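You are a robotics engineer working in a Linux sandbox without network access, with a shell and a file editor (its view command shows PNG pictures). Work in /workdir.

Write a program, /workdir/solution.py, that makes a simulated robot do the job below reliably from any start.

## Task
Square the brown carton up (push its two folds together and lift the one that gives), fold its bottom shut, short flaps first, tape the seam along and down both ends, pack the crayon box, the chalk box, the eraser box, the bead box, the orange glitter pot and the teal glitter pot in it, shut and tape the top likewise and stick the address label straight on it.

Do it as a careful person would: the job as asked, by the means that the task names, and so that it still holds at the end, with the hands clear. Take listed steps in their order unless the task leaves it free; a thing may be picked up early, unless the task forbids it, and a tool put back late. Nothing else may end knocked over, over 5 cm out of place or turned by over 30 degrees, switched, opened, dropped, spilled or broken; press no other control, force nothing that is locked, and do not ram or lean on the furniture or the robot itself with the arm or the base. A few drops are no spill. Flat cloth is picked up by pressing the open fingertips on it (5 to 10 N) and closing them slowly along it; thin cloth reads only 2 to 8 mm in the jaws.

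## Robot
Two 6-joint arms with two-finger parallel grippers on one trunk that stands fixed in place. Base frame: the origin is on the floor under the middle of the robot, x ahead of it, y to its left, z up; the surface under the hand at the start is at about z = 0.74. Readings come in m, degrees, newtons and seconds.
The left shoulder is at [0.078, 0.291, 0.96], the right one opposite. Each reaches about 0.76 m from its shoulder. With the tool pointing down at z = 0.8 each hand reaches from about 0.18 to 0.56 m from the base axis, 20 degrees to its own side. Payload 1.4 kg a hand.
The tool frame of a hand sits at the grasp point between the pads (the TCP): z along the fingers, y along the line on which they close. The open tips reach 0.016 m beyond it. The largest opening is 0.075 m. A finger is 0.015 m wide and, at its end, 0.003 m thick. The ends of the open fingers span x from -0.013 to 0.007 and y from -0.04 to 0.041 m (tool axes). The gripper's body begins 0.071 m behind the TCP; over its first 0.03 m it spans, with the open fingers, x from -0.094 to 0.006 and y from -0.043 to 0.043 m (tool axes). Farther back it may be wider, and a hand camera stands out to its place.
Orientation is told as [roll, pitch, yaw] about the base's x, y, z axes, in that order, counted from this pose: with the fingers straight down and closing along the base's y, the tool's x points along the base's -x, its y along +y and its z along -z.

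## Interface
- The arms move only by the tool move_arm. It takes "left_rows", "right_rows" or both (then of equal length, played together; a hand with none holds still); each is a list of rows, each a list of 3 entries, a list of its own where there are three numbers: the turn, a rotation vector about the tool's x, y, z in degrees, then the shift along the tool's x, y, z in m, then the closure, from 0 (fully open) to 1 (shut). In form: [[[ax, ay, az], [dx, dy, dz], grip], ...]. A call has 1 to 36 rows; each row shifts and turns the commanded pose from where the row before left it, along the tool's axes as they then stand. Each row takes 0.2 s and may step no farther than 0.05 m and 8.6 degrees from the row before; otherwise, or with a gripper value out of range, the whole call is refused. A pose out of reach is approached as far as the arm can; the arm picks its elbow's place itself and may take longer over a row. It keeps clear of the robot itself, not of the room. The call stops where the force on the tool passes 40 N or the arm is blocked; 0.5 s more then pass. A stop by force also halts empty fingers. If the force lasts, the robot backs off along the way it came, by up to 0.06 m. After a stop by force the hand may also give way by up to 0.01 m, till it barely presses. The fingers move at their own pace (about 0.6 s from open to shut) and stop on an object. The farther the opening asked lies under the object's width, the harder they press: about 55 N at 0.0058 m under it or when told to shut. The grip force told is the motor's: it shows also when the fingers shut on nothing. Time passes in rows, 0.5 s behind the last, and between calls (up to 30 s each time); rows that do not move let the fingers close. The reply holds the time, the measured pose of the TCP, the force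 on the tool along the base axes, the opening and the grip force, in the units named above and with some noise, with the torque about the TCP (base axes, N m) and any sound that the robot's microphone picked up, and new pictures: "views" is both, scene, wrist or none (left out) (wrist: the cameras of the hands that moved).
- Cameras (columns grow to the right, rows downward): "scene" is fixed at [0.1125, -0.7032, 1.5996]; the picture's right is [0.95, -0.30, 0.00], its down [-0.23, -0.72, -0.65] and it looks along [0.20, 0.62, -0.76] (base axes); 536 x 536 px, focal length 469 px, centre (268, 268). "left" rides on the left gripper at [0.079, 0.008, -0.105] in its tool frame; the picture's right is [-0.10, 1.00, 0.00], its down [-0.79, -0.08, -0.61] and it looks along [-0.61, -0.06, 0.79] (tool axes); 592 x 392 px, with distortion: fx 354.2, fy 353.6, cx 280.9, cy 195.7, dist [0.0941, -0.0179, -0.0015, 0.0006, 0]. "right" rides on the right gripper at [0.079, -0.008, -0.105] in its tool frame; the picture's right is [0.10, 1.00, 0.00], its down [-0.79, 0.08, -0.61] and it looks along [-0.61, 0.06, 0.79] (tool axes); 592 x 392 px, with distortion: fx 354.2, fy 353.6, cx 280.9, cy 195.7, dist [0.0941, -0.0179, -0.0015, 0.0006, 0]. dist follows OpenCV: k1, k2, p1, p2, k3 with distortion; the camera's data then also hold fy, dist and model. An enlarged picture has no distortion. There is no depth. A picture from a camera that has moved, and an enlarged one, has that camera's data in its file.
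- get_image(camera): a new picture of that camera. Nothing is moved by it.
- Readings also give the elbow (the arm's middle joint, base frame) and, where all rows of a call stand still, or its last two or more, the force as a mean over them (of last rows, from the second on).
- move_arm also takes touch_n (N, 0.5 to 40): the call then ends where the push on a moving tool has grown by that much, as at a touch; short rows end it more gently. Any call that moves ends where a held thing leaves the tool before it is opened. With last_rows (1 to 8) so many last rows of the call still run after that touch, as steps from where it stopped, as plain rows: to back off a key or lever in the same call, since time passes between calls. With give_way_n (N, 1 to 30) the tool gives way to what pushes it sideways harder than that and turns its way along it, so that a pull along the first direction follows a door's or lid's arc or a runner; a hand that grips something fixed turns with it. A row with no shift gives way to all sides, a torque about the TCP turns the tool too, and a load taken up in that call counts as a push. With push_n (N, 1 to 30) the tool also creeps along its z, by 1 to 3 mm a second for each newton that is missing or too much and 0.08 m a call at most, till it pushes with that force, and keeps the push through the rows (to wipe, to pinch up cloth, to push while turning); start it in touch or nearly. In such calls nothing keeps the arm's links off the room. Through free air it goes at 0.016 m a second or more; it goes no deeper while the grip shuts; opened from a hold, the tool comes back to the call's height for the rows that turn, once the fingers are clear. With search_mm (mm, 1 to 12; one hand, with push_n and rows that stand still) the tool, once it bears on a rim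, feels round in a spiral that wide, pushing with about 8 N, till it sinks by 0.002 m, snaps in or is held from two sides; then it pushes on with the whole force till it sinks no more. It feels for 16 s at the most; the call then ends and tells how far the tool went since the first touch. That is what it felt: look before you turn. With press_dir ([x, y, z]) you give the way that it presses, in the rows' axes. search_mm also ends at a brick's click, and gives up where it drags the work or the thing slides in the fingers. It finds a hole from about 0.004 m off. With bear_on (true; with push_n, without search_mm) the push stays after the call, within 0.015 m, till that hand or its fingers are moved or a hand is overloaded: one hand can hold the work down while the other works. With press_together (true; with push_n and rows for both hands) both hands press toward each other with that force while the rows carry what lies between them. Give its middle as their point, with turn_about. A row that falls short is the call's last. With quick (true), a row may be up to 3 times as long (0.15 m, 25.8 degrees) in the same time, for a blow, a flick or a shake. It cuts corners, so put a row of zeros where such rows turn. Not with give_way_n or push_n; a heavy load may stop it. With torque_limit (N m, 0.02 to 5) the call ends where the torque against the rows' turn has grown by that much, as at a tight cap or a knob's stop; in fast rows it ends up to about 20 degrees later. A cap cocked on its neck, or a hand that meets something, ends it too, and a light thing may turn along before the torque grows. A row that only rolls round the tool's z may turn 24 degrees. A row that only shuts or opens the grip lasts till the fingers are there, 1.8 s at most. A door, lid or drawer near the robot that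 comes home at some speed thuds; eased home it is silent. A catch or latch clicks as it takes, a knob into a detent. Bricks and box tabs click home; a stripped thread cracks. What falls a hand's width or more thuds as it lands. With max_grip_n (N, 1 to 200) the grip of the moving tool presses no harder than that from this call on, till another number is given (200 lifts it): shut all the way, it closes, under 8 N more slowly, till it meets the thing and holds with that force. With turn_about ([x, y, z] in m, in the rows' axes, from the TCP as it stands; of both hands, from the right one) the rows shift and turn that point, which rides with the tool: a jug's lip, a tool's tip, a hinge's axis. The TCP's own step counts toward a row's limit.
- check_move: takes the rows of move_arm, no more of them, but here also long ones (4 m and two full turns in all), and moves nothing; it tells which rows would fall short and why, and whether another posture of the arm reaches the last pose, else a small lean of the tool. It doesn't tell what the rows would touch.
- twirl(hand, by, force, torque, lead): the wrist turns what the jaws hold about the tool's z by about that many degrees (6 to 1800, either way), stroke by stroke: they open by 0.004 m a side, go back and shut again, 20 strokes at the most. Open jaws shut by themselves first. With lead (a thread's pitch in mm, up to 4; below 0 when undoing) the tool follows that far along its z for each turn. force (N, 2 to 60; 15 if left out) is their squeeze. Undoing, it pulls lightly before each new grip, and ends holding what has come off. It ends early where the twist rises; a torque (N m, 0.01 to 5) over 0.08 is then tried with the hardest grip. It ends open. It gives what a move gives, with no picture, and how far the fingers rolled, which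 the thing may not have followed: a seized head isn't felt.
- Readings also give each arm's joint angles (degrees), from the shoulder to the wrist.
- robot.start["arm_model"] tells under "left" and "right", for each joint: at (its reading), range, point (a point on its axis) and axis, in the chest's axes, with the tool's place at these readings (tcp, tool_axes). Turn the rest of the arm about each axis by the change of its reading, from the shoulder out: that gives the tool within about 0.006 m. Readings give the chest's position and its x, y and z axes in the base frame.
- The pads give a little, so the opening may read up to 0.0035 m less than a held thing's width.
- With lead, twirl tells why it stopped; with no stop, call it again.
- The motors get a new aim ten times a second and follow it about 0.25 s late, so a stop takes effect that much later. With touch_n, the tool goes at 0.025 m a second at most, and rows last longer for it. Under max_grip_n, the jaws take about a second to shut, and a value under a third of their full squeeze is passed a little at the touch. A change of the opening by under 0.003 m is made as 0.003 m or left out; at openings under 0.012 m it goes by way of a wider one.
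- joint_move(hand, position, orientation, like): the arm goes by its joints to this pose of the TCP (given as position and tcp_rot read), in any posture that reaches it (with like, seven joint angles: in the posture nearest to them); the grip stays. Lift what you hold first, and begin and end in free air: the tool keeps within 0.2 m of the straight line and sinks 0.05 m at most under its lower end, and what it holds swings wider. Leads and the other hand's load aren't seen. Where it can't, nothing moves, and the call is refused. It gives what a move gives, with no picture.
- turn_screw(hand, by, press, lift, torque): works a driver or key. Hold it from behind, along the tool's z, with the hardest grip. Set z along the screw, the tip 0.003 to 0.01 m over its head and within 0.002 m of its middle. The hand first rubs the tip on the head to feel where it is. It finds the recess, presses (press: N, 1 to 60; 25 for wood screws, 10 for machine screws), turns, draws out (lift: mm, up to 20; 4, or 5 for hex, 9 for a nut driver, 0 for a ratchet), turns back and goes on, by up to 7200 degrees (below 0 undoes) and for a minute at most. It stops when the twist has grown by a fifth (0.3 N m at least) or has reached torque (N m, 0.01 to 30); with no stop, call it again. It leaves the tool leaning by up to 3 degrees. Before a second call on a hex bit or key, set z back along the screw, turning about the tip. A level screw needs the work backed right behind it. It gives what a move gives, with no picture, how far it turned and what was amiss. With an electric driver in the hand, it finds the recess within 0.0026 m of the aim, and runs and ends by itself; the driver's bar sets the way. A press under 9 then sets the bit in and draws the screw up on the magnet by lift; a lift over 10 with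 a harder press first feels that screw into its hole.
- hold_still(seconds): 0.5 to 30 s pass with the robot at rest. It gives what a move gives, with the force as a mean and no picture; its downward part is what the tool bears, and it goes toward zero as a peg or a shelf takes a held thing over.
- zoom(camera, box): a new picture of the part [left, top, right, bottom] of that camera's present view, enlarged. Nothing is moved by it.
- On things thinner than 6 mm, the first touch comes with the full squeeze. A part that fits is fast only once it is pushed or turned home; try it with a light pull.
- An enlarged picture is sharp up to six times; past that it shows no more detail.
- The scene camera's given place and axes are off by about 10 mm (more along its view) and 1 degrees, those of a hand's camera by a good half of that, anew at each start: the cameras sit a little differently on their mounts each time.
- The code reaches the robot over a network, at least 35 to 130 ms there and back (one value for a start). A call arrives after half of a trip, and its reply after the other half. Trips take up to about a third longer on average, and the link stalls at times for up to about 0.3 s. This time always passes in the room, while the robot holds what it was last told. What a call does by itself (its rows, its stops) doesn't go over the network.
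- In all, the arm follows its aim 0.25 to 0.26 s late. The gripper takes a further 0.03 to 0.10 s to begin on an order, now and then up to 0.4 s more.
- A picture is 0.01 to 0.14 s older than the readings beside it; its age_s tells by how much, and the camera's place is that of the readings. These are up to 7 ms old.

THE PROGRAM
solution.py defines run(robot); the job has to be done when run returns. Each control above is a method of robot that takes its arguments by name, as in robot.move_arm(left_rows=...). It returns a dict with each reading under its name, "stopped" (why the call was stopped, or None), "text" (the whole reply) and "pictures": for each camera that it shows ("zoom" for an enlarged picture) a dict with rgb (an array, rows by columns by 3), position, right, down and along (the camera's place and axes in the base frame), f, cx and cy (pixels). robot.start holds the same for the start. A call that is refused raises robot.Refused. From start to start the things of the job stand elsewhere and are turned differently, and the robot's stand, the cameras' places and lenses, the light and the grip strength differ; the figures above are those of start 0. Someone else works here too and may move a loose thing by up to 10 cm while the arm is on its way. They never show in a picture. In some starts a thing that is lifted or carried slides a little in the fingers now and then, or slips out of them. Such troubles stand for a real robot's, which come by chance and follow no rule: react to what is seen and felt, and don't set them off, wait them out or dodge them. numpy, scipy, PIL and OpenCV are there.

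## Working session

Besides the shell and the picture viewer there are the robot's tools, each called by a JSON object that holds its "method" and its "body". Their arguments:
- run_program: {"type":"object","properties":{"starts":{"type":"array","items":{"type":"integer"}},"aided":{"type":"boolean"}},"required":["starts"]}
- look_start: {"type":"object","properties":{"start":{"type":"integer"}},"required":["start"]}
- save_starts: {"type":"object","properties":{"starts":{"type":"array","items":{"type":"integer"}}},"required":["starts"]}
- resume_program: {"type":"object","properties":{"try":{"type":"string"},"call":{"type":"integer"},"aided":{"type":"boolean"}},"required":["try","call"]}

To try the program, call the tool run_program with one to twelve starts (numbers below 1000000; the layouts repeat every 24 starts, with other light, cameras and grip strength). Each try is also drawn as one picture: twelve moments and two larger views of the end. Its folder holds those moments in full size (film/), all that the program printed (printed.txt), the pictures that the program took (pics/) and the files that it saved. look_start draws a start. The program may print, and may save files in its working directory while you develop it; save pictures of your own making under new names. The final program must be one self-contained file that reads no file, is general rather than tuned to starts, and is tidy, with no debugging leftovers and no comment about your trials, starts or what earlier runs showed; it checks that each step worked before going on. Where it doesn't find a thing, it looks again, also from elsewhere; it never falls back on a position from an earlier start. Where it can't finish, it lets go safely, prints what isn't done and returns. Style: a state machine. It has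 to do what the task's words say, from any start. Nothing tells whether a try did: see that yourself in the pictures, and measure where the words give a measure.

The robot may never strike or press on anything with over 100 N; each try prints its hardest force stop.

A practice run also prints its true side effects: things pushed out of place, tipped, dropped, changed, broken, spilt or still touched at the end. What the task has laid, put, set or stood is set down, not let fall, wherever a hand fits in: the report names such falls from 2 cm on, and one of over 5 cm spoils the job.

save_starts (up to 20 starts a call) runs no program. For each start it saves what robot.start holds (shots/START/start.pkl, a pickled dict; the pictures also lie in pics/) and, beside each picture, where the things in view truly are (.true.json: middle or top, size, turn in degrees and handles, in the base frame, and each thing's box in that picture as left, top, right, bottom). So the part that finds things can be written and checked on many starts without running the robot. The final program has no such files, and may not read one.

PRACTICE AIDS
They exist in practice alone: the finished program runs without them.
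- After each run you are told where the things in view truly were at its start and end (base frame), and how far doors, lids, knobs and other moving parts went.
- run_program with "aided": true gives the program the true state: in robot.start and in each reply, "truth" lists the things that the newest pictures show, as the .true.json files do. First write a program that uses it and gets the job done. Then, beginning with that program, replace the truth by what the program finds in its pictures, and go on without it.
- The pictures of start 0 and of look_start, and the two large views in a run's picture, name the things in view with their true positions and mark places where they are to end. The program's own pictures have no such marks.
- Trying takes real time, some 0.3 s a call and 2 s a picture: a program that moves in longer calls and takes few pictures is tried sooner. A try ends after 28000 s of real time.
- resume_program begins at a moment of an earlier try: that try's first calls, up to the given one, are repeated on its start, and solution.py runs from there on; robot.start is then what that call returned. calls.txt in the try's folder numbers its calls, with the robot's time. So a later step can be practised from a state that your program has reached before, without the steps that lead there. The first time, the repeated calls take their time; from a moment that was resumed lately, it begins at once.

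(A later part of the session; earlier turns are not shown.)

View /workdir/tmp/m.png

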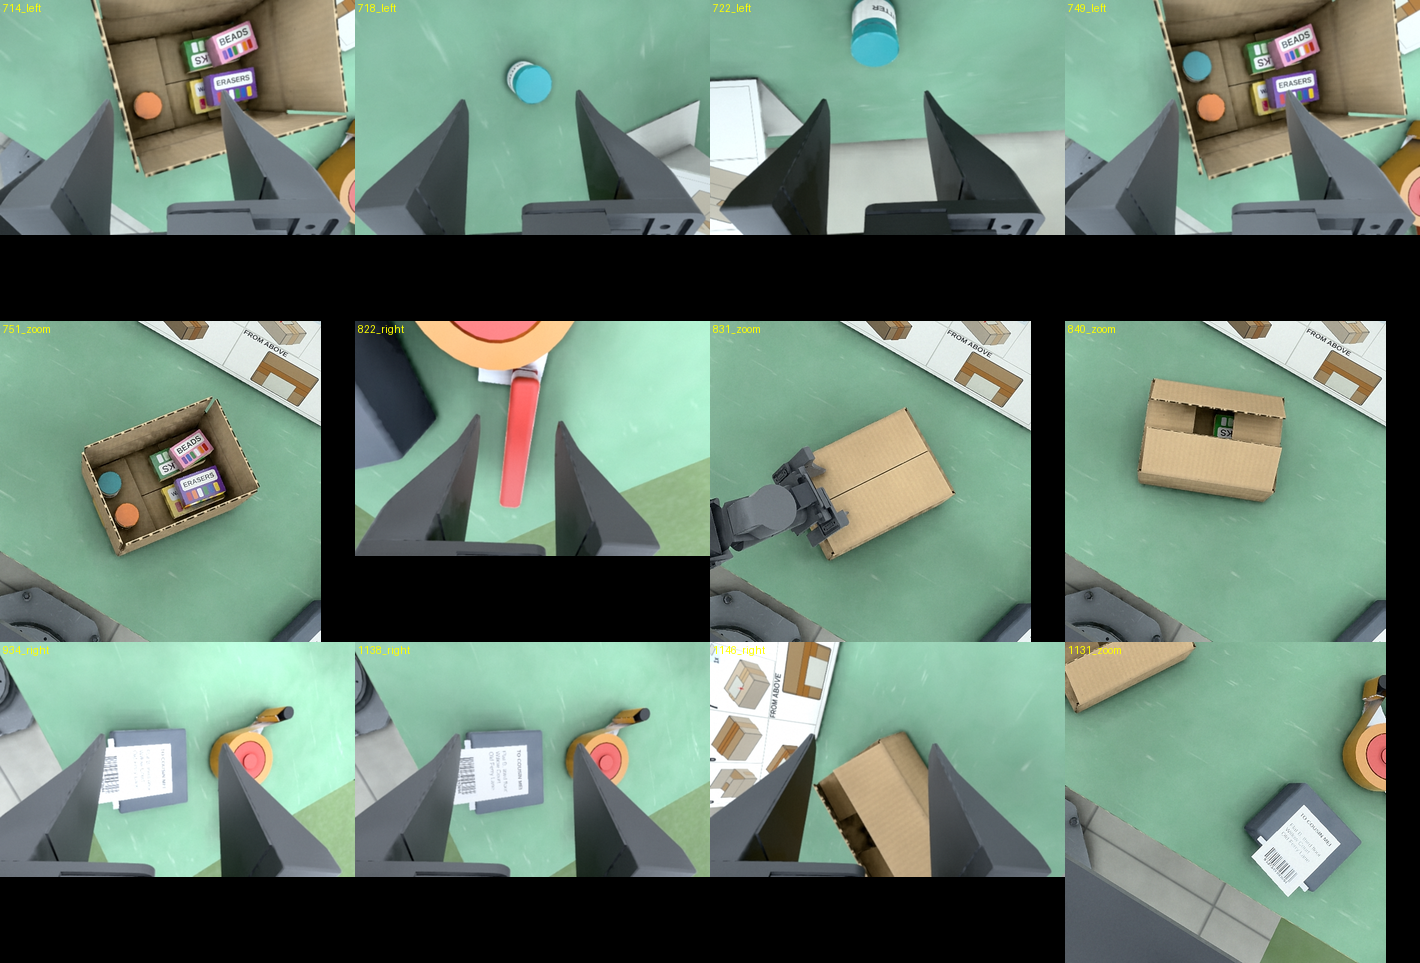

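```bash
cd /workdir && grep -n joint_move runs/162_start321/calls.txt | tr '\n' ' '; echo; awk '$1>=596 && $1<=640' runs/162_start321/calls.txt | awk '{printf "%s:%.1f:%s ", $1,$2,substr($4,1,4)}'; echo; awk '$1>=470 && $1<=545' runs/162_start321/calls.txt | awk '{printf "%s:%.1f:%s ", $1,$2,substr($4,1,4)}'; echo; cat src/g5_pack.py
```

```text
2:2 1.7 s joint_move 4:4 4.7 s joint_move 142:142 211.4 s joint_move 171:171 250.4 s joint_move 178:178 265.1 s joint_move 497:497 972.9 s joint_move 695:695 1312.0 s joint_move 777:777 1480.7 s joint_move 779:779 1486.2 s joint_move 
596:1134.2:move 597:1137.8:move 598:1142.3:move 599:1143.4:hold 600:1143.5:get_ 601:1149.8:move 602:1149.8:zoom 603:1157.2:move 604:1157.3:get_ 605:1157.4:zoom 606:1162.4:move 607:1163.4:move 608:1164.4:move 609:1165.4:move 610:1165.5:get_ 611:1165.6:zoom 612:1166.6:move 613:1167.6:move 614:1168.6:move 615:1169.8:move 616:1171.0:move 617:1172.2:move 618:1173.4:move 619:1175.0:move 620:1179.6:move 621:1181.0:move 622:1182.0:move 623:1183.0:move 624:1183.9:move 625:1185.0:move 626:1186.2:move 627:1187.5:move 628:1191.8:move 629:1191.9:get_ 630:1192.0:zoom 631:1196.1:move 632:1197.1:move 633:1198.1:move 634:1198.2:get_ 635:1198.3:zoom 636:1199.3:move 637:1200.3:move 638:1201.3:move 639:1202.3:move 640:1203.3:move 
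470:928.2:move 471:929.4:move 472:930.4:move 473:931.6:move 474:935.5:move 475:940.2:move 476:941.3:hold 477:941.4:get_ 478:947.6:move 479:947.7:zoom 480:953.1:move 481:953.2:get_ 482:953.3:zoom 483:959.1:move 484:960.1:move 485:961.1:move 486:962.3:move 487:962.4:get_ 488:962.5:zoom 489:963.8:move 490:964.8:move 491:965.8:move 492:966.8:move 493:968.2:move 494:969.0:move 495:969.8:move 496:972.1:move 497:972.9:join 498:976.0:move 499:978.8:move 500:978.9:get_ 501:979.0:zoom 502:984.7:move 503:985.7:move 504:986.7:move 505:986.8:get_ 506:986.9:zoom 507:987.9:move 508:988.9:move 509:989.9:move 510:990.9:move 511:991.9:move 512:993.1:move 513:994.3:move 514:995.5:move 515:996.9:move 516:1002.1:move 517:1002.9:move 518:1003.9:move 519:1004.9:move 520:1005.9:move 521:1009.7:move 522:1010.9:move 523:1012.1:move 524:1013.1:move 525:1014.3:move 526:1018.1:move 527:1022.5:move 528:1023.6:hold 529:1023.7:get_ 530:1029.9:move 531:1030.0:zoom 532:1036.6:move 533:1036.7:get_ 534:1036.8:zoom 535:1040.9:move 536:1041.0:zoom 537:1041.1:zoom 538:1041.2:zoom 539:1041.3:zoom 540:1044.7:move 541:1044.8:get_ 542:1044.9:zoom 543:1049.9:move 544:1050.0:get_ 545:1050.1:zoom 


# ---------------------------------------------------------------- packing
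#
# The hand with its camera is nearly as long as the carton. It lays the flat boxes in the far half, leaning
# far over and wholly inside, and stands the pots at the near end with its camera outside the near flap.

Good = namedtuple("Good", "size goes_to tilts")
Grip = namedtuple("Grip", "turn along height tilt skew lean")
FLOOR, DIVIDE = -.040, .004
GENTLE = 12
GOODS = {"crayon box": Good(vec(.092, .052, .02), vec(.047, -.027, 0), (34, 46)),
         "chalk box": Good(vec(.084, .044, .024), vec(.051, .031, 0), (34, 46)),
         "eraser box": Good(vec(.07, .045, .028), vec(.058, -.025, .02), (34, 46)),
         "bead box": Good(vec(.06, .04, .03), vec(.062, .03, .024), (34, 46)),
         "orange glitter pot": Good(vec(.038, .038, .042), vec(-.07, -.027, 0), (-6, 14)),
         "teal glitter pot": Good(vec(.038, .038, .042), vec(-.07, .027, 0), (-6, 14))}


def is_round(good):
    return good.size[0] == good.size[1]


def solid(good, place):
    return block(place, good.size * vec(-.5, -.5, 0), good.size * vec(.5, .5, 1))


def rim(good):
    """Points round the bottom and the top of a thing."""
    if is_round(good):
        return np.array([vec(cos(a) / 2, sin(a) / 2, z) for a in range(0, 360, 45) for z in (0, 1)]) * good.size
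    return corners_of(solid(good, BASE))


def gripping(grip):
    """The tool pose of a grip in the thing's frame. Closing jaws take the skew and the lean out of it."""
    return tip_at(rot(Z, grip.turn) @ vec(grip.along, 0, grip.height),
                  rot(Z, grip.turn + grip.skew) @ rot(X, grip.lean) @ pointing(0, grip.tilt))


def section(good, grip):
    """How much of the opening a thing takes up."""
    width = good.size[1] if grip.turn % 180 == 0 else good.size[0]
    return width / cos(grip.skew) + .015 * abs(sin(grip.skew))


def grips(good, to_pack):
    """All grips on a thing, or only those in which it can be packed."""
    length, _, height = good.size
    if is_round(good):
        return [Grip(turn, 0, .028 if tilt < 30 else .024, tilt, 0, 0)
                for turn in range(0, 360, 10) for tilt in range(0, 29 if to_pack else 57, 4)]
    ends = [length / 2 - .02] + ([] if to_pack else [0, .024 - length / 2])
    options = [Grip(turn, along, height / 2 - .003 + .0003 * abs(lean), tilt, skew, lean)
               for turn in range(0, 360, 180 if to_pack else 90) for along in (ends if turn % 180 == 0 else [0])
               for tilt in range(26 if to_pack else 2, 51, 4) for skew in range(-24, 25, 6) for lean in (-6, 0, 6)]
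    return [grip for grip in options if section(good, grip) < .065]


def best_grip(body, name, place, to_pack):
    """The best grip on a thing where it lies, and the room that it leaves."""
    good = GOODS[name]
    options = grips(good, to_pack)
    around = [part for key, thing in body.things.items() if key != name for part in getattr(thing, "panels", [thing])]
    poses = stack([place @ gripping(grip) for grip in options])
    rooms = np.min([body.ease("left", poses.shifted(up * Z), around, width=opening(good), touched=[TABLE_TOP])
                    for up in (0, .06)], 0)
    liked = np.mean(good.tilts)
    best = np.argmin(crowding(rooms[:, None], 12) + [
        .5 * abs(grip.tilt - liked) + .03 * grip.skew ** 2 + .15 * grip.lean ** 2 for grip in options])
    log("  grip", name, to_pack, options[best], round(rooms[best]))
    return options[best], rooms[best]


def opening(good):
    return min(good.size[1] + .028, WIDEST)


def over_good(body, name, place, grip):
    good = GOODS[name]
    body.approach("left", (place @ gripping(grip)).shifted(.06 * Z), closure(max(opening(good), section(good, grip) + .02)), 0)


def pick(body, name, place, grip):
    """From above a thing, take it up gently; tell whether the jaws hold it."""
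    good, arm = GOODS[name], body.left
    pose = place @ gripping(grip)
    width = section(good, grip._replace(skew=0))
    body.move(left=pose.shifted((good.size[2] - grip.height + .008) * Z), speed=.1)
    body.settle("left")
    body.move(left=pose, speed=.06)
    body.settle("left", tries=1)
    body.shut("left", GENTLE)
    arms("shut", ["left"])
    del body.things[name]
    grip = grip._replace(skew=0, lean=0, height=grip.height + (arm.tip - pose @ TIP)[2])
    arm.carry(gripping(grip).inverse(), np.c_[rim(good), np.full(len(rim(good)), .002)], .4, good.size[2] / 2 * Z)
    body.move(left=pose.shifted(.06 * Z), speed=.1)
    return abs(arm.width - width) < .006


def draw_in(body, name, place):
    """Press a fingertip on a thing that lies too far off for a good grip, and drag it nearer."""
    good, inward = GOODS[name], unit((body.left.foot - place.p) * vec(1, 1, 0))
    around = [getattr(thing, "hull", thing) for key, thing in body.things.items() if key != name]
    shift = max((.07 * rot(Z, swing) @ inward for swing in (0, -15, 15, -30, 30, -45, 45)),
                key=lambda shift: min(gap(solid(good, place.shifted(shift)), around), .012))
    parts = np.linspace(0, 1, 6)
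    spots = place.p + good.size[2] * Z - .008 * inward + parts[:, None] * shift
    R = body.attitude("left", spots[::5], around, [[TABLE_TOP, solid(good, place.shifted(by))] for by in (0, shift)], [body.right.q])
    body.approach("left", tip_at(spots[0] + .02 * Z, R), 1, 0)
    body.move(left=[tip_at(spots[0], R), -4 * Z], speed=.04); arms("on", ["left"])
    body.bear("left", [(tip_at(spot, R), -4 * Z) for spot in spots[1:]], vec(.6, .6, 0))
    body.move(left=[FREE, body.left.aimed.shifted(.04 * Z)], speed=.08)
    return place.shifted(shift)


def release(body, pose):
    arm = body.left
    body.move(left=pose, speed=.05)
    body.settle("left", tries=1)
    arm.carry()
    body.move(left=[closure(arm.width + .013)] * 3, max_grip_n=200)


def set_aside(body, name, places):
    """Put the held thing down at the best of these places, turned so that it can be taken up for packing."""
    good, arm = GOODS[name], body.left
    tool = arm.held.inverse()
    turn = heading(tool.R[:, 1]) - 90
    places = [level(x, y, TABLE, heading((x - .06, y - .3)) + swing - turn) for x, y in places for swing in (-30, 0, 30)]
    again = gripping(Grip(turn, good.size[0] / 2 - .02, good.size[2] / 2, np.mean(good.tilts), 0, 0))
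    around = body.solids[1:]
    rooms = np.transpose([body.ease("left", stack([place @ pose for place in places]).shifted(up * Z), around, width=WIDEST)
                          for pose, up in ((tool, 0), (tool, .08), (again, 0))])
    best = np.argmin(crowding(rooms, 22) + [20 * norm(place.p - arm.tip) for place in places])
    place = places[best]
    log("  aside", place.p, round(place.yaw), ints(rooms[best]))
    body.travel("left", (place @ tool).shifted(.08 * Z))
    body.move(left=(place @ tool).shifted(.015 * Z), speed=.1)
    body.settle("left")
    release(body, place @ tool)
    body.things[name] = solid(good, place)
    body.move(left=arm.aimed.shifted(.07 * Z), speed=.1)
    return place


def way_in(body, carton, good):
    """Tool poses from the held thing's place in the carton up to above the flaps. A pot goes straight past its neighbour."""
    arm, sides = body.left, carton.walls + carton.flaps_up(None)
    points = arm.held @ rim(good)
    middle = points.mean(0)
    turns = np.array([rot(Z, swing) @ rot(X, lean) @ pointing(0, tilt) for swing in range(-12, 13, 4)
                      for lean in range(-16, 17, 4) for tilt in np.linspace(*good.tilts, 5)])
    lowest = (turns @ (points - middle).T)[:, 2].min(1)
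    tilted = np.degrees(np.arccos((turns @ arm.held.R)[:, 2, 2].clip(-1, 1)))
    shifts = vec(*[(x, y, z) for x in np.arange(-.012, .013, .003) for y in (-.006, -.003, 0, .003, .006)
                   for z in (np.arange(0, .03, .004) if is_round(good) else [0])])
    places = (good.goes_to + FLOOR * Z - lowest[:, None] * Z - turns @ middle)[:, None] + shifts
    poses = Pose(carton.pose @ places.reshape(-1, 3), carton.pose.R @ np.repeat(turns, len(shifts), 0))
    more = dict(obstacles=sides, width=arm.width + .014)
    rooms = body.ease("left", poses, **more)
    across = places[:, :, 1:2] + (turns @ points.T)[:, None, 1]
    over_the_middle = np.maximum(np.sign(good.goes_to[1]) * (DIVIDE - across) + .006 * is_round(good), 0).max(-1)
    best = np.argmin(crowding(rooms[:, None], 13) + (.08 * tilted[:, None] ** 2 + (1500 * over_the_middle) ** 2
                                                     + np.abs(shifts) @ vec(300, 300, 2500)).ravel())
    way = [Pose(poses.p[best], poses.R[best])]
    log("  in", ints(1000 * carton.pose.local(way[0] @ TIP)), "room", round(rooms[best]), "tilted", round(tilted[best // len(shifts)]), "up", shifts[best % len(shifts)], "over %.0f yaw %.0f" % (1000 * over_the_middle.ravel()[best], wrap(heading((turns[best // len(shifts)] @ arm.held.R)[:, 0]), 180)), ints(100 * turns[best // len(shifts)][:, 2]))
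    steps = vec(*[(x / 1000, y / 1000, .024) for x in range(-12, 13, 3) for y in range(-12, 13, 3)] * 2)
    tilts = np.repeat([0, 4], len(steps) // 2)
    while (way[-1] @ points)[:, 2].min() < carton.hinge(LEFT).p[2] + FLAP + .02:
        ahead = [tip_at(way[-1] @ TIP + part * steps @ carton.pose.R.T, Rotation.from_rotvec(
            -part * tilts[:, None] * carton.pose.R[:, 1], degrees=True).as_matrix() @ way[-1].R) for part in (1, .5, 1.5)]
        rooms = np.min([body.ease("left", poses, **more) for poses in ahead], 0)
        straight = is_round(good) and len(way) < 3
        best = np.argmin(crowding(rooms[:, None], 24) + np.abs(steps) @ (vec(6e3, 1e5, 0) if straight else vec(300, 300, 0)) + 2 * tilts)
        way.append(Pose(ahead[0].p[best], ahead[0].R[best]))
    return way


def put_in(body, carton, name):
    """Set the held thing down in the carton."""
    way = way_in(body, carton, GOODS[name])
    body.travel("left", way[-1].shifted(.015 * Z))
    body.move(left=way[-1], speed=.08)
    body.settle("left"); dbg("above")
    body.move(left=way[-2:1:-1], speed=.06)
    if is_round(GOODS[name]):
        body.settle("left", tries=1); dbg("nearly")
    body.move(left=way[1], speed=.06); dbg("in")
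    if body.left.width < .012:
        raise Trouble(f"the {name} has slipped")
    release(body, way[0]); dbg("let go")
    body.move(left=way[1:], speed=.08)
```

```bash
cd /workdir && P=runs/162_start321/pics; python3 dev/mont.py tmp/m.png 3 .6 $P/{532_left,538_left,551_left,533_zoom,539_zoom,552_zoom}.png; for f in 538_left 556_left; do cat $P/$f.json | cut -c1-170; echo; done
```

```text
{"position": [0.2478, 0.4367, 0.8586], "right": [0.3424, 0.9361, 0.0809], "down": [0.1792, -0.1496, 0.9724], "along": [0.9223, -0.3185, -0.219], "f": 354.2, "cx": 280.9, 

{"position": [0.2472, 0.436, 0.8562], "right": [0.3394, 0.9372, 0.0809], "down": [0.1818, -0.1497, 0.9718], "along": [0.9229, -0.3152, -0.2212], "f": 354.2, "cx": 280.9, 
```

View /workdir/tmp/m.png

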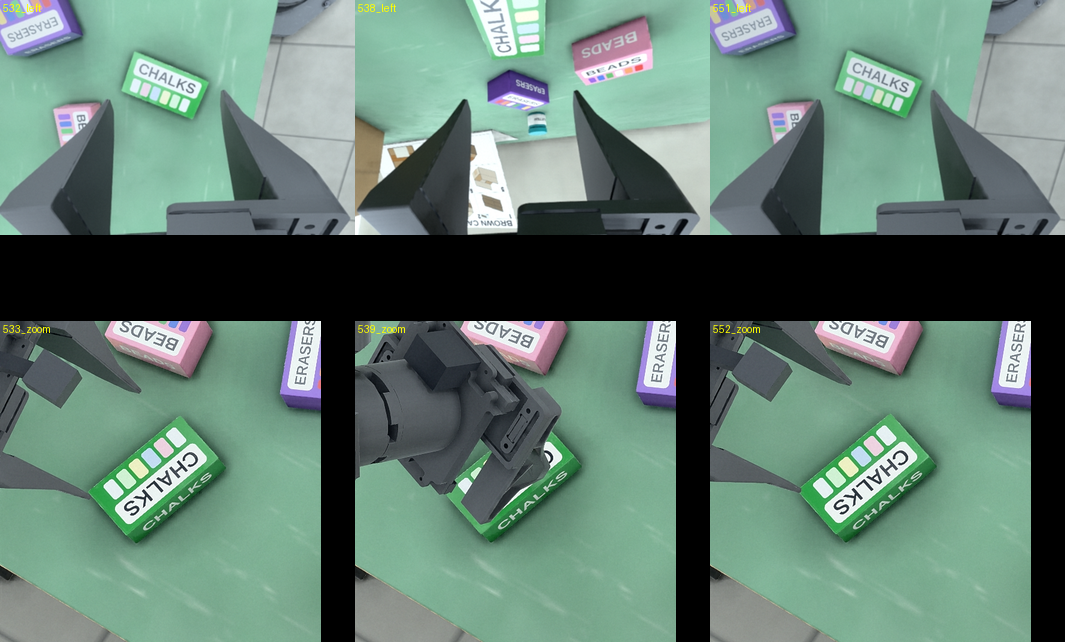

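```bash
cd /workdir && cat > solution.py <<'EOF'
def run(robot):
    print(robot.start["text"][:900])
    robot.get_image(camera="scene")
    robot.zoom(camera="scene", box=[0, 110, 200, 310])
EOF
cat src/b_arm.py
```

```text
# ---------------------------------------------------------------- the arms

DOWN = np.diag([-1.0, 1.0, -1.0])
TIP = vec(-0.003, 0, 0.016)
WIDEST = 0.075
LIMITS = vec((-148, 173), (-88, 118), (2, 175), (-88, 88), (2, 178), (-118, 118))
FRICTION = vec(0.25, 1.05, 0.9, 1.05, 0.95, 0.9)
WIND_UP = 0.075
STIFFNESS = np.radians(vec(80, 80, 80, 10, 10, 10))

# An arm's errors: joint zeros, shift and tilt of its foot, sag of four joints under their load,
# shift and tilt of its camera. The usual values, and how far they may lie from them.
USUAL_ERRORS = vec(0, 0, .3, 1.2, .8, 0, .006, 0, 0, 0, -.8, 0, .06, .04, .45, .9, 0, 0, 0, 0, 0, 0)
ERROR_SPREAD = vec(.3, .8, .6, 1.5, 1.5, 6, .006, .005, .005, .5, .6, .3, .06, .08, .2, .4,
                   .005, .005, .005, .45, .45, .45)

# Balls that cover the hand, in the tool's axes: x, y, z, radius.
FINGER_BALLS = vec((-.003, .002, .008, .008), (-.002, .004, -.008, .008), (-.017, .004, -.009, .008),
                   (-.005, .008, -.026, .011), (-.029, .007, -.028, .011), (-.008, .012, -.05, .014),
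                   (-.042, .011, -.045, .013), (-.063, .011, -.055, .012), (-.082, .011, -.061, .011))
LINKS, TIP_BALLS, HAND_BALLS = 9, [9, 10, 11, 18, 19, 20], range(9, 41)
ELBOW_ROOM = vec(.018, .018, .028, .018, .018, .018)
PALM_BALLS = vec(*[(x, y, -.086, .017) for x in (-.009, -.044, -.079) for y in (-.031, 0, .031)],
                 (-.044, 0, -.125, .036), (-.082, 0, -.118, .018), (.018, 0, -.122, .011),
                 (.046, 0, -.12, .011), (.082, 0, -.116, .021))


def chain(hand, q):
    """Tool places, tool axes, points along the links and joint loads for rows of joint angles."""
    s = SIDE[hand]
    q = np.atleast_2d(q)[:, :, None]
    out = cos(q[:, 0]) * X - s * sin(q[:, 0]) * Y
    across = np.cross(Z, out)

    def pitched(angle):
        return cos(angle) * out - sin(angle) * Z, sin(angle) * out + cos(angle) * Z

    shoulder = vec(.06, .3 * s, .96) + .02 * out
    elbow = shoulder + .264 * pitched(q[:, 1])[1]
    ahead, above = pitched(q[:, 1] + q[:, 2] - 90)
    wrist = elbow + .245 * ahead + .06 * above
    link, up = pitched(q[:, 1] + q[:, 2] + q[:, 3] - 90)
    knuckle = wrist + .074 * link
    swing, roll = s * (q[:, 4] - 90), -s * q[:, 5]
    z = cos(swing) * link + sin(swing) * across
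    side = cos(swing) * across - sin(swing) * link
    x = sin(roll) * side - cos(roll) * up
    p = knuckle + .1663 * z + .044 * x
    masses = [(1, 1.47, (shoulder + elbow) / 2), (2, .98, (elbow + wrist) / 2),
              (3, .47, .3 * wrist + .7 * knuckle), (4, 1.0, knuckle + .052 * z)]
    joints = [(1, shoulder, across), (2, elbow, across), (3, wrist, across), (4, knuckle, s * up)]
    loads = [sum((np.cross(middle - at, -9.81 * mass * Z) * axis).sum(1)
                 for link_number, mass, middle in masses if link_number >= number)
             for number, at, axis in joints]
    links = [shoulder, elbow, elbow + .06 * above, wrist, knuckle, knuckle + .055 * up]
    return p, np.stack([x, np.cross(z, x), z], -1), np.stack(links, 1), np.stack(loads, 1)


def joint_angles(hand, pose):
    """The joint angles (elbow up) of one or many tool poses; beyond reach the elbow leaves its range."""
    s = SIDE[hand]
    x, z = pose.R[..., 0], pose.R[..., 2]
    knuckle = pose.p - .1663 * z - .044 * x - vec(.06, .3 * s, .96)
    out = unit(knuckle * vec(1, 1, 0))
    across = np.cross(Z, out)
    link = unit(z - dot(z, across)[..., None] * across)
    wrist = knuckle - .074 * link - .02 * out
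    upper, fore = .264, np.hypot(.245, .06)
    span = (dot(wrist, wrist) - upper ** 2 - fore ** 2) / (2 * upper * fore)
    bend = np.degrees(np.arccos(np.clip(span, -1, 1)))
    q2 = angle_of(wrist[..., 2], dot(wrist, out)) - angle_of(upper + fore * cos(bend), fore * sin(bend))
    q3 = bend + angle_of(.245, .06) - 100 * np.maximum(span - 1, 0)
    q4 = wrap(angle_of(dot(link, out), -link[..., 2]) - q2 - q3 + 90)
    q5 = 90 + s * angle_of(dot(z, link), dot(z, across))
    under = np.cross(across, link)
    q6 = -s * angle_of(dot(under, x), dot(np.cross(under, x), z))
    return np.stack([-s * angle_of(out[..., 0], out[..., 1]), q2, q3, q4, q5, q6], -1)


def levers(hand, q, point):
    """Joint torques (rows) for a newton along each base axis (columns) at a point of the tool."""
    p, R, _, _ = chain(hand, (q[..., None, :] + .01 * np.vstack([np.zeros(6), np.eye(6)])).reshape(-1, 6))
    places = (p + R @ point).reshape(*q.shape[:-1], 7, 3)
    return (places[..., 1:, :] - places[..., :1, :]) / np.radians(.01)


def room_in_joints(q):
    """Degrees left to the nearest joint stop, to a straight or folded elbow or to a locked wrist."""
    q = np.asarray(q)
    stops = np.minimum(q - LIMITS[:, 0], LIMITS[:, 1] - q).min(-1)
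    return np.min([stops, (q[..., 2] - 24) / 2, 162 - q[..., 2], 78 - np.abs(q[..., 4] - 90)], 0)


def foot_error(hand, errors):
    foot, tilt = vec(.06, .3 * SIDE[hand], .919), from_rotvec(errors[9:12])
    return Pose(foot - tilt @ foot + errors[6:9], tilt)


def joint_errors(hand, q, errors):
    return errors[:6] + np.pad(errors[12:16] * chain(hand, q)[3], ((0, 0), (1, 1)))


def true_chain(hand, q, errors):
    """Where the tool and the links really are at these motor angles."""
    p, R, links, _ = chain(hand, q + joint_errors(hand, q, errors))
    foot = foot_error(hand, errors)
    return foot @ p, foot.R @ R, foot @ links


def read_pose(reply, hand):
    turn = Rotation.from_euler("xyz", reply[hand + "_tcp_rot"], degrees=True).as_matrix()
    return Pose(np.array(reply[hand + "_position"], float), turn @ DOWN)


def pointing(toward, tilt, roll=0.0):
    """Tool axes: straight down, then tilted so that the fingers point toward a heading, then rolled."""
    return rot(Z, toward) @ rot(Y, -tilt) @ DOWN @ rot(Z, roll)


def tip_at(point, R):
    """The tool pose that puts the middle between the fingertips at a point."""
    return Pose(np.asarray(point, float) - R @ TIP, R)


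def drawn_back(pose, distance):
    return pose.shifted(-distance * pose.R[:, 2])


def closure(width):
    return float(np.clip(1 - width / WIDEST, 0, 1))


class Arm:
    """One arm: its calibration, its last readings and what it was last told."""

    def __init__(self, hand, reply):
        self.hand, self.foot = hand, vec(.06, .3 * SIDE[hand], .919)
        self.errors = USUAL_ERRORS.copy()
        self.sent = read_pose(reply, hand)
        self.aim = joint_angles(hand, self.sent)
        self.lead = self.bias = np.zeros(6)
        self.force = np.zeros(3)
        self.carry()
        self.read(reply)
        self.astray = True
        self.grip = closure(self.width)
        picture = reply["pictures"][hand]
        self.mount = self.sent.inverse() @ Camera(picture).pose

    def read(self, reply):
        self.q = joint_angles(self.hand, read_pose(reply, self.hand))
        self.width, self.joints = reply[self.hand + "_gripper_width"], list(reply[self.hand + "_joint angles"])

    def carry(self, held=None, balls=np.zeros((0, 4)), weight=0.0, weight_at=np.zeros(3)):
        """Note what the hand holds: its frame in the tool's axes, balls that cover it and its weight."""
        frame = BASE if held is None else held
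        self.held, self.load = held, np.c_[frame @ balls[:, :3], balls[:, 3]]
        self.weight, self.weight_at, self.presses_at = weight, frame @ weight_at, TIP

    @property
    def pinching(self):
        return self.grip == 1 and self.width > .0012

    def pose_at(self, q):
        p, R, _ = true_chain(self.hand, q, self.errors)
        return Pose(p[0], R[0])

    @property
    def strain(self):
        """How far each motor is behind its command."""
        return self.aim + self.lead + self.bias - self.q

    def bias_for(self, q, force):
        """How far beyond these angles the soft motors must be sent to bear the load and press."""
        if not self.weight and not force.any():
            return np.zeros(6)
        return (levers(self.hand, q, self.presses_at) @ force
                + levers(self.hand, q, self.weight_at)[..., 2] * self.weight) / STIFFNESS

    def force_for(self, deflection):
        """The force at the pressing point that best explains so much give in the motors."""
        per_newton = levers(self.hand, self.q, self.presses_at) / STIFFNESS[:, None]
        return np.linalg.lstsq(per_newton / FRICTION[:, None], deflection / FRICTION, rcond=None)[0]

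    @property
    def wanting(self):
        """The further force that would bring the hand to its aim."""
        return self.force_for(self.aim - self.q + WIND_UP * self.strain)

    @property
    def pose(self):
        return self.pose_at(self.q - WIND_UP * self.strain)

    @property
    def aimed(self):
        return self.pose_at(self.aim)

    @property
    def tip(self):
        return self.pose @ TIP

    @property
    def lag(self):
        return self.tip - self.aimed @ TIP

    def angles(self, pose):
        """The motor angles that really bring the tool to a pose, or to each of a stack of poses."""
        foot = foot_error(self.hand, self.errors).inverse()
        q = joint_angles(self.hand, Pose(foot @ pose.p, foot.R @ pose.R))
        return q - joint_errors(self.hand, q.reshape(-1, 6), self.errors).reshape(q.shape)

    def room(self, *poses):
        return float(room_in_joints(self.angles(stack(poses))).min())

    def in_joints(self, rows):
        """Rows of (pose, grip, force) with motor angles for the poses. The arm stops short of poses just beyond its reach."""
        q, reached, least = self.aim, self.aimed, min(-3, room_in_joints(self.aim) - 1)
        for pose, grip, force in rows:
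            if self.room(pose) > least:
                q, reached = self.angles(pose), pose
            elif norm(pose.p - reached.p) > .03:
                raise Trouble(f"the {self.hand} arm cannot reach")
            yield q, grip, force

    def balls(self, q, width=None):
        """Middles (rows by balls by 3) and radii of balls that cover the arm and its load."""
        p, R, links = true_chain(self.hand, q, self.errors)
        finger = FINGER_BALLS + vec(0, (self.width if width is None else width) / 2, 0, 0)
        tool = np.vstack([finger, finger * vec(1, -1, 1, 1), PALM_BALLS, self.load])
        spots = [(0, 1, .5, .05), (0, 1, .8, .05), (1, 2, .3, .06), (2, 3, .25, .04), (2, 3, .5, .04),
                 (2, 3, .75, .04), (2, 3, 1, .045), (3, 4, 1, .038), (4, 5, 1, .04)]
        along = np.stack([links[:, a] + part * (links[:, b] - links[:, a]) for a, b, part, _ in spots], 1)
        middles = np.concatenate([along, p[:, None] + np.einsum("nij,kj->nki", R, tool[:, :3])], 1)
        return middles, np.r_[[spot[3] for spot in spots], tool[:, 3]]

    def claim(self, q, middles, radii, force):
        """The arm's balls as the other arm must shun them. The robot also guards the links where they are told to be."""
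        radii = radii + np.pad(ELBOW_ROOM, (0, len(radii) - len(ELBOW_ROOM)))
        if not force.any():
            return middles, radii
        told = self.balls(q + self.bias_for(q, force))[0]
        return np.concatenate([middles, told[:, :LINKS]], 1), np.r_[radii, radii[:LINKS]]
```

{"method": "resume_program", "body": {"try": "162_start321", "call": 493}}

```text
start 321: the program ran to its end; ended at 968 s after 2 calls; force stops 1, the hardest at 40 N; side effects: none; picture: runs/163_start321/film.png
truly, at the start (base frame, m): brown carton middle [0.471, 0.166, 0.742], turned -114.0 degrees; crayon box middle [0.312, 0.285, 0.75], turned -48.0 degrees; brown carton inside top [0.435, 0.182, 0.818], turned -114.0 degrees; chalk box middle [0.359, 0.392, 0.752], turned 163.0 degrees; eraser box middle [0.479, 0.35, 0.754], turned -1.0 degrees; bead box middle [0.451, 0.453, 0.755], turned 99.0 degrees; orange glitter pot middle [0.652, 0.13, 0.761], turned -167.0 degrees; teal glitter pot middle [0.654, 0.313, 0.761], turned -139.0 degrees; address label middle [0.345, -0.392, 0.815], turned -108.0 degrees; brown carton right bottom flap middle [0.326, 0.033, 0.744], turned to -0.0 degrees (shut 90.0, open 0.0); brown carton back bottom flap middle [0.335, 0.062, 0.751], turned to 0.0 degrees (shut 90.0, open 0.0); brown carton left bottom flap middle [0.41, 0.226, 0.748], turned to 0.0 degrees (shut 90.0, open 0.0); brown carton front bottom flap middle [0.395, 0.2, 0.742], turned to 0.0 degrees (shut 90.0, open 0.0); brown carton back wall middle [0.411, 0.029, 0.751], turned to 178.0 degrees (shut 90.0, open 0.0); brown carton left wall middle [0.483, 0.194, 0.748], turned to 2.0 degrees (shut 90.0, open 0.0); brown carton back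 top flap middle [0.488, -0.005, 0.751], turned to 0.0 degrees (shut 90.0, open 0.0)
truly, at the end (base frame, m): brown carton middle [0.428, -0.111, 0.787], turned 143.0 degrees; crayon box middle [0.497, -0.099, 0.757], turned -35.0 degrees; brown carton inside top [0.474, -0.049, 0.748], turned 143.0 degrees; chalk box middle [0.359, 0.392, 0.752], turned 163.0 degrees; eraser box middle [0.495, 0.341, 0.754], turned 24.0 degrees; bead box middle [0.451, 0.453, 0.755], turned 99.0 degrees; orange glitter pot middle [0.652, 0.13, 0.761], turned -167.0 degrees; teal glitter pot middle [0.654, 0.313, 0.761], turned -139.0 degrees; address label middle [0.345, -0.392, 0.815], turned -108.0 degrees; label feeder middle [0.37, -0.4, 0.777], turned -108.0 degrees; brown carton right wall middle [0.389, 0.015, 0.787], turned to 89.7 degrees (shut 90.0, open 0.0); brown carton right top flap middle [0.389, 0.015, 0.867], turned to -0.0 degrees (shut 90.0, open 0.0); brown carton right bottom flap middle [0.419, -0.008, 0.746], turned to 89.8 degrees (shut 90.0, open 0.0); brown carton back wall middle [0.52, 0.012, 0.787], turned to 90.3 degrees (shut 90.0, open 0.0); brown carton back top flap middle [0.52, 0.012, 0.871], turned to 0.5 degrees (shut 90.0, open 0.0); brown carton back bottom flap middle [0.497, -0.018, 0.742], turned to 90.1 degrees (shut 90.0, open 0.0)
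truly, parts that move: brown carton right bottom flap turns from 90 (shut) to 0 (open) degrees: -0 at the start, -1.1 to 116.3 on the way, 89.8 at the end; brown carton back bottom flap turns from 90 (shut) to 0 (open) degrees: 0 at the start, -6.6 to 90.3 on the way, 90.1 at the end; brown carton left bottom flap turns from 90 (shut) to 0 (open) degrees: 0 at the start, 0 to 107.2 on the way, 89.8 at the end; brown carton front bottom flap turns from 90 (shut) to 0 (open) degrees: 0 at the start, -0.1 to 90.3 on the way, 90.1 at the end; brown carton back wall turns from 90 (shut) to 0 (open) degrees: 178 at the start, 49 to 178 on the way, 90.3 at the end; brown carton left wall turns from 90 (shut) to 0 (open) degrees: 2 at the start, 2 to 131 on the way, 89.7 at the end; brown carton back top flap turns from 90 (shut) to 0 (open) degrees: 0 at the start, -0.3 to 7.3 on the way, 0.5 at the end; brown carton left top flap turns from 90 (shut) to 0 (open) degrees: 0 at the start, -3.5 to 0.1 on the way, -0.6 at the end
clock: 968.2
left_position: [0.3577, 0.3909, 0.7615]
left_tcp_rot: [-0.1, -37.9, -16.3]
left_wrist_force: [-2.4, -0.4, 5.6]
left_ft_torque: [0.29, -0.11, 0.1]
left_gripper_width: 0.0716
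left_grip_force: 0.1
left_joint angles: [-25.3, 19.3, 0.0, 147.8, -17.2, 65.9, -35.0]
left_elbow: [0.1571, 0.346, 1.2089]
right_position: [0.1296, -0.6014, 0.9552]
right_tcp_rot: [-2.7, 1.4, -64.7]
right_wrist_force: [0.6, 0.2, -0.4]
right_ft_torque: [-0.05, -0.06, 0.0]
right_gripper_width: 0.0745
right_grip_force: 0.0
right_joint angles: [-74.1, 18.6, 0.0, 88.8, 73.5, 92.9, -9.4]
right_elbow: [0.0891, -0.4002, 1.2098]
left joints allow a turn about the tool's z of: [80.0, -160.0]
chest position: [-0.0002, -0.0, 0.9601]
chest axes: [[1.0, 0.0, 0.0002], [0.0, 1.0, 0.0001], [-0.0002, -0.0001, 1.0]]
stops so far: 1, the hardest at 40 N
stopped in row 2 (left hand): the force on the tool passed its limit at 4
```

```bash
cd /workdir && ls runs/163_start321/pics runs/163_start321; cat runs/163_start321/printed.txt | tail -3; python3 dev/mont.py tmp/m.png 2 1 runs/163_start321/pics/*[12]_*.png
```

```text
runs/163_start321:
calls.txt
film
film.png
pics
printed.txt
solution.py

runs/163_start321/pics:
546_scene.json
546_scene.png
547_zoom.json
547_zoom.png
chest axes: [[1.0, 0.0, 0.0002], [0.0, 1.0, 0.0001], [-0.0002, -0.0001, 1.0]]
stops so far: 1, the hardest at 40 N
stopped in row 2 (left hand): the force on the tool passed its limit at 4Traceback (most recent call last):
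  File "/workdir/dev/mont.py", line 6, in <module>
    ims=[Image.open(f).convert('RGB') for f in fs]
         ~~~~~~~~~~^^^
    fp = builtins.open(filename, "rb")
FileNotFoundError: [Errno 2] No such file or directory: 'runs/163_start321/pics/*[12]_*.png'
```

View /workdir/tmp/m.png

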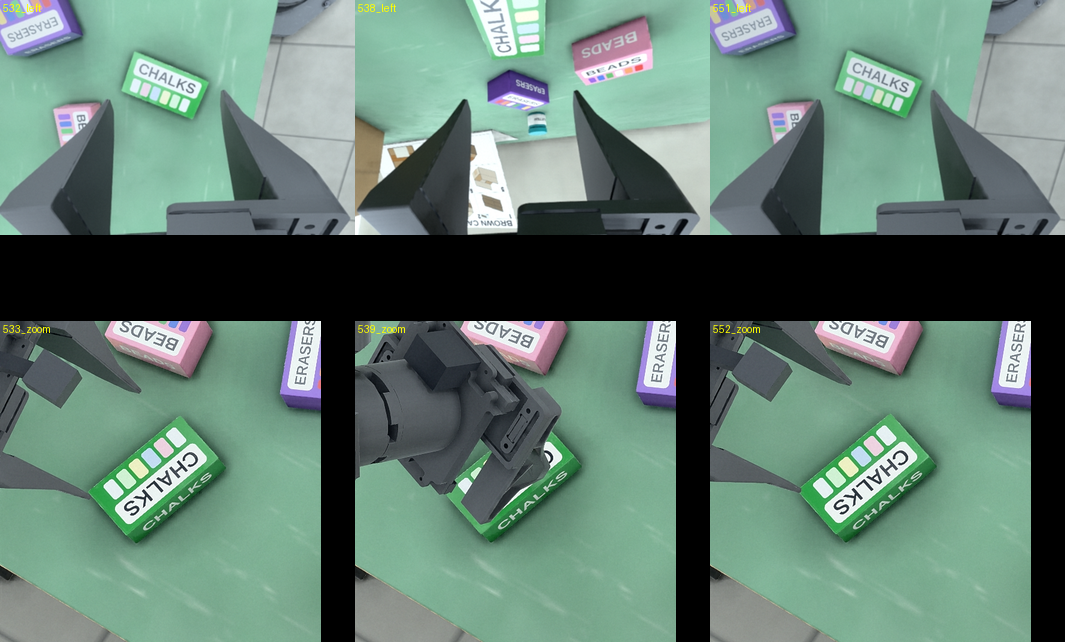

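View /workdir/runs/163_start321/pics/547_zoom.png

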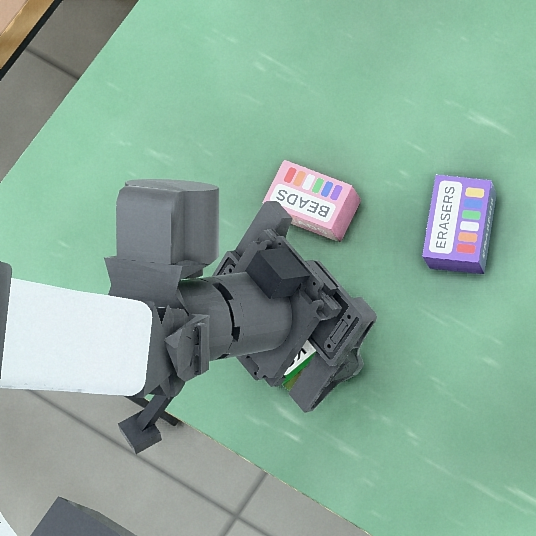

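```bash
cd /workdir && cp old/clean_162.py solution.py; grep -a -h "passed its limit" runs/15[0-9]_*/log.txt runs/14[0-9]_*/log.txt | grep -a TROUBLE | sed 's/(the readings are from//' | cut -c1-230 | head -20; cat src/*.py > tmp/lib.py; cd tmp; python3 - <<'EOF'
exec(open('lib.py').read())
r={'left_position':[0.3577, 0.3909, 0.7615],'left_tcp_rot':[-0.1, -37.9, -16.3]}
P=read_pose(r,'left'); q=joint_angles('left',P); print(q)
a=object.__new__(Arm); a.hand='left'; a.errors=USUAL_ERRORS; a.width=.0716; a.carry()
m,rad=a.balls(q[None]); print(np.round(1000*(m[0,:,2]-rad-TABLE))); print(np.round(1000*(distance_to(STAND,m[0])-rad))); print(a.pose_at(q)@TIP)
EOF
```

```text
TROUBLE shift_gun stopped in row 2 (right hand): the force on the tool passed its limit at 40 N  @shift_gun:3050>take_gun:3023>take_gun:1872>move:723>play:674
TROUBLE square stopped in row 10 (left hand): the force on the tool passed its limit at 40 N  @square:3117>pop:1433>move:723>play:674
TROUBLE pack stopped in row 2 (left hand): the force on the tool passed its limit at 40 N   @pack:3253>take:3075>pick:2110>move:723>play:674
TROUBLE shift_gun stopped in row 2 (right hand): the force on the tool passed its limit at 82 N  @shift_gun:3055>rest_gun:3032>lay_gun:3044>lay_gun:1891>move:723>play:674
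TROUBLE centre stopped in row 4 (left hand): the force on the tool passed its limit at 40 N   @centre:3235>slide_carton:3229>slide:1358>move:723>play:674
TROUBLE return_gun stopped in row 2 (right hand): the force on the tool passed its limit at 80 N  @return_gun:3338>lay_gun:3044>lay_gun:1888>move:723>play:674
TROUBLE return_gun stopped in row 4 (left hand): the force on the tool passed its limit at 40 N   @return_gun:3341>slide_carton:3235>slide:1358>move:723>play:674
TROUBLE label stopped in row 2 (right hand): the force on the tool passed its limit at 40 N  @label:3081>take:2182>move:693>play:644
TROUBLE centre stopped in row 5 (right hand): the force on the tool passed its limit at 40 N  @centre:3035>slide_carton:3030>slide:1291>move:693>play:644
TROUBLE centre stopped in row 4 (right hand): the force on the tool passed its limit at 40 N  @centre:3035>slide_carton:3030>slide:1295>clamp:734>move:693>play:644
TROUBLE centre stopped in row 4 (right hand): the force on the tool passed its limit at 42 N  @centre:3035>slide_carton:3030>slide:1291>move:693>play:644
TROUBLE centre stopped in row 5 (right hand): the force on the tool passed its limit at 40 N  @centre:3035>slide_carton:3030>slide:1291>move:693>play:644
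TROUBLE tape stopped in row 2 (right hand): the force on the tool passed its limit at 58 N  @tape:2985>fetch_gun:2840>take_gun:1758>move:693>play:644
TROUBLE square stopped in row 20 (left hand): the force on the tool passed its limit at 40 N  @square:3050>open:1440>move:723>play:674
TROUBLE label stopped in row 4 (left hand): the force on the tool passed its limit at 40 N   @label:3215>slide_carton:3159>slide:1352>move:723>play:674
TROUBLE return_gun stopped in row 2 (right hand): the force on the tool passed its limit at 47 N  @return_gun:3267>fetch_gun:2965>take_gun:1825>move:723>play:674
TROUBLE return_gun stopped in row 2 (right hand): the force on the tool passed its limit at 41 N  @return_gun:3267>fetch_gun:2965>take_gun:1825>move:723>play:674
TROUBLE return_gun stopped in row 2 (right hand): the force on the tool passed its limit at 46 N  @return_gun:3267>fetch_gun:2965>take_gun:1825>move:723>play:674
TROUBLE make_room stopped in row 2 (left hand): the force on the tool passed its limit at 47 N   @make_room:3022>take:3005>pick:2060>settle:740>play:674
TROUBLE pack stopped in row 2 (left hand): the force on the tool passed its limit at 41 N   @pack:3183>take:3005>pick:2057>move:723>play:674
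[-25.28801709  19.32045361 147.7629817  -17.23080637  65.85490783
 -35.02871086]
[295. 370. 414. 384. 324. 264. 200. 142. 166.   6.  19.  28.  32.  48.
  50.  67.  89. 106.   7.  20.  29.  33.  49.  51.  68.  90. 107.  78.
  77.  77.  98.  98.  98. 119. 119. 118. 110. 145.  96.  78.  43.]
[100. 175. 219. 198. 146. 102.  69.  97. 139. 205. 196. 207. 186. 203.
 173. 203. 214. 226. 184. 174. 185. 162. 180. 146. 177. 189. 201. 128.
 137. 145. 156. 164. 172. 183. 191. 200. 123. 174. 101.  81.  45.]
[0.36710721 0.3856722  0.74850049]
```

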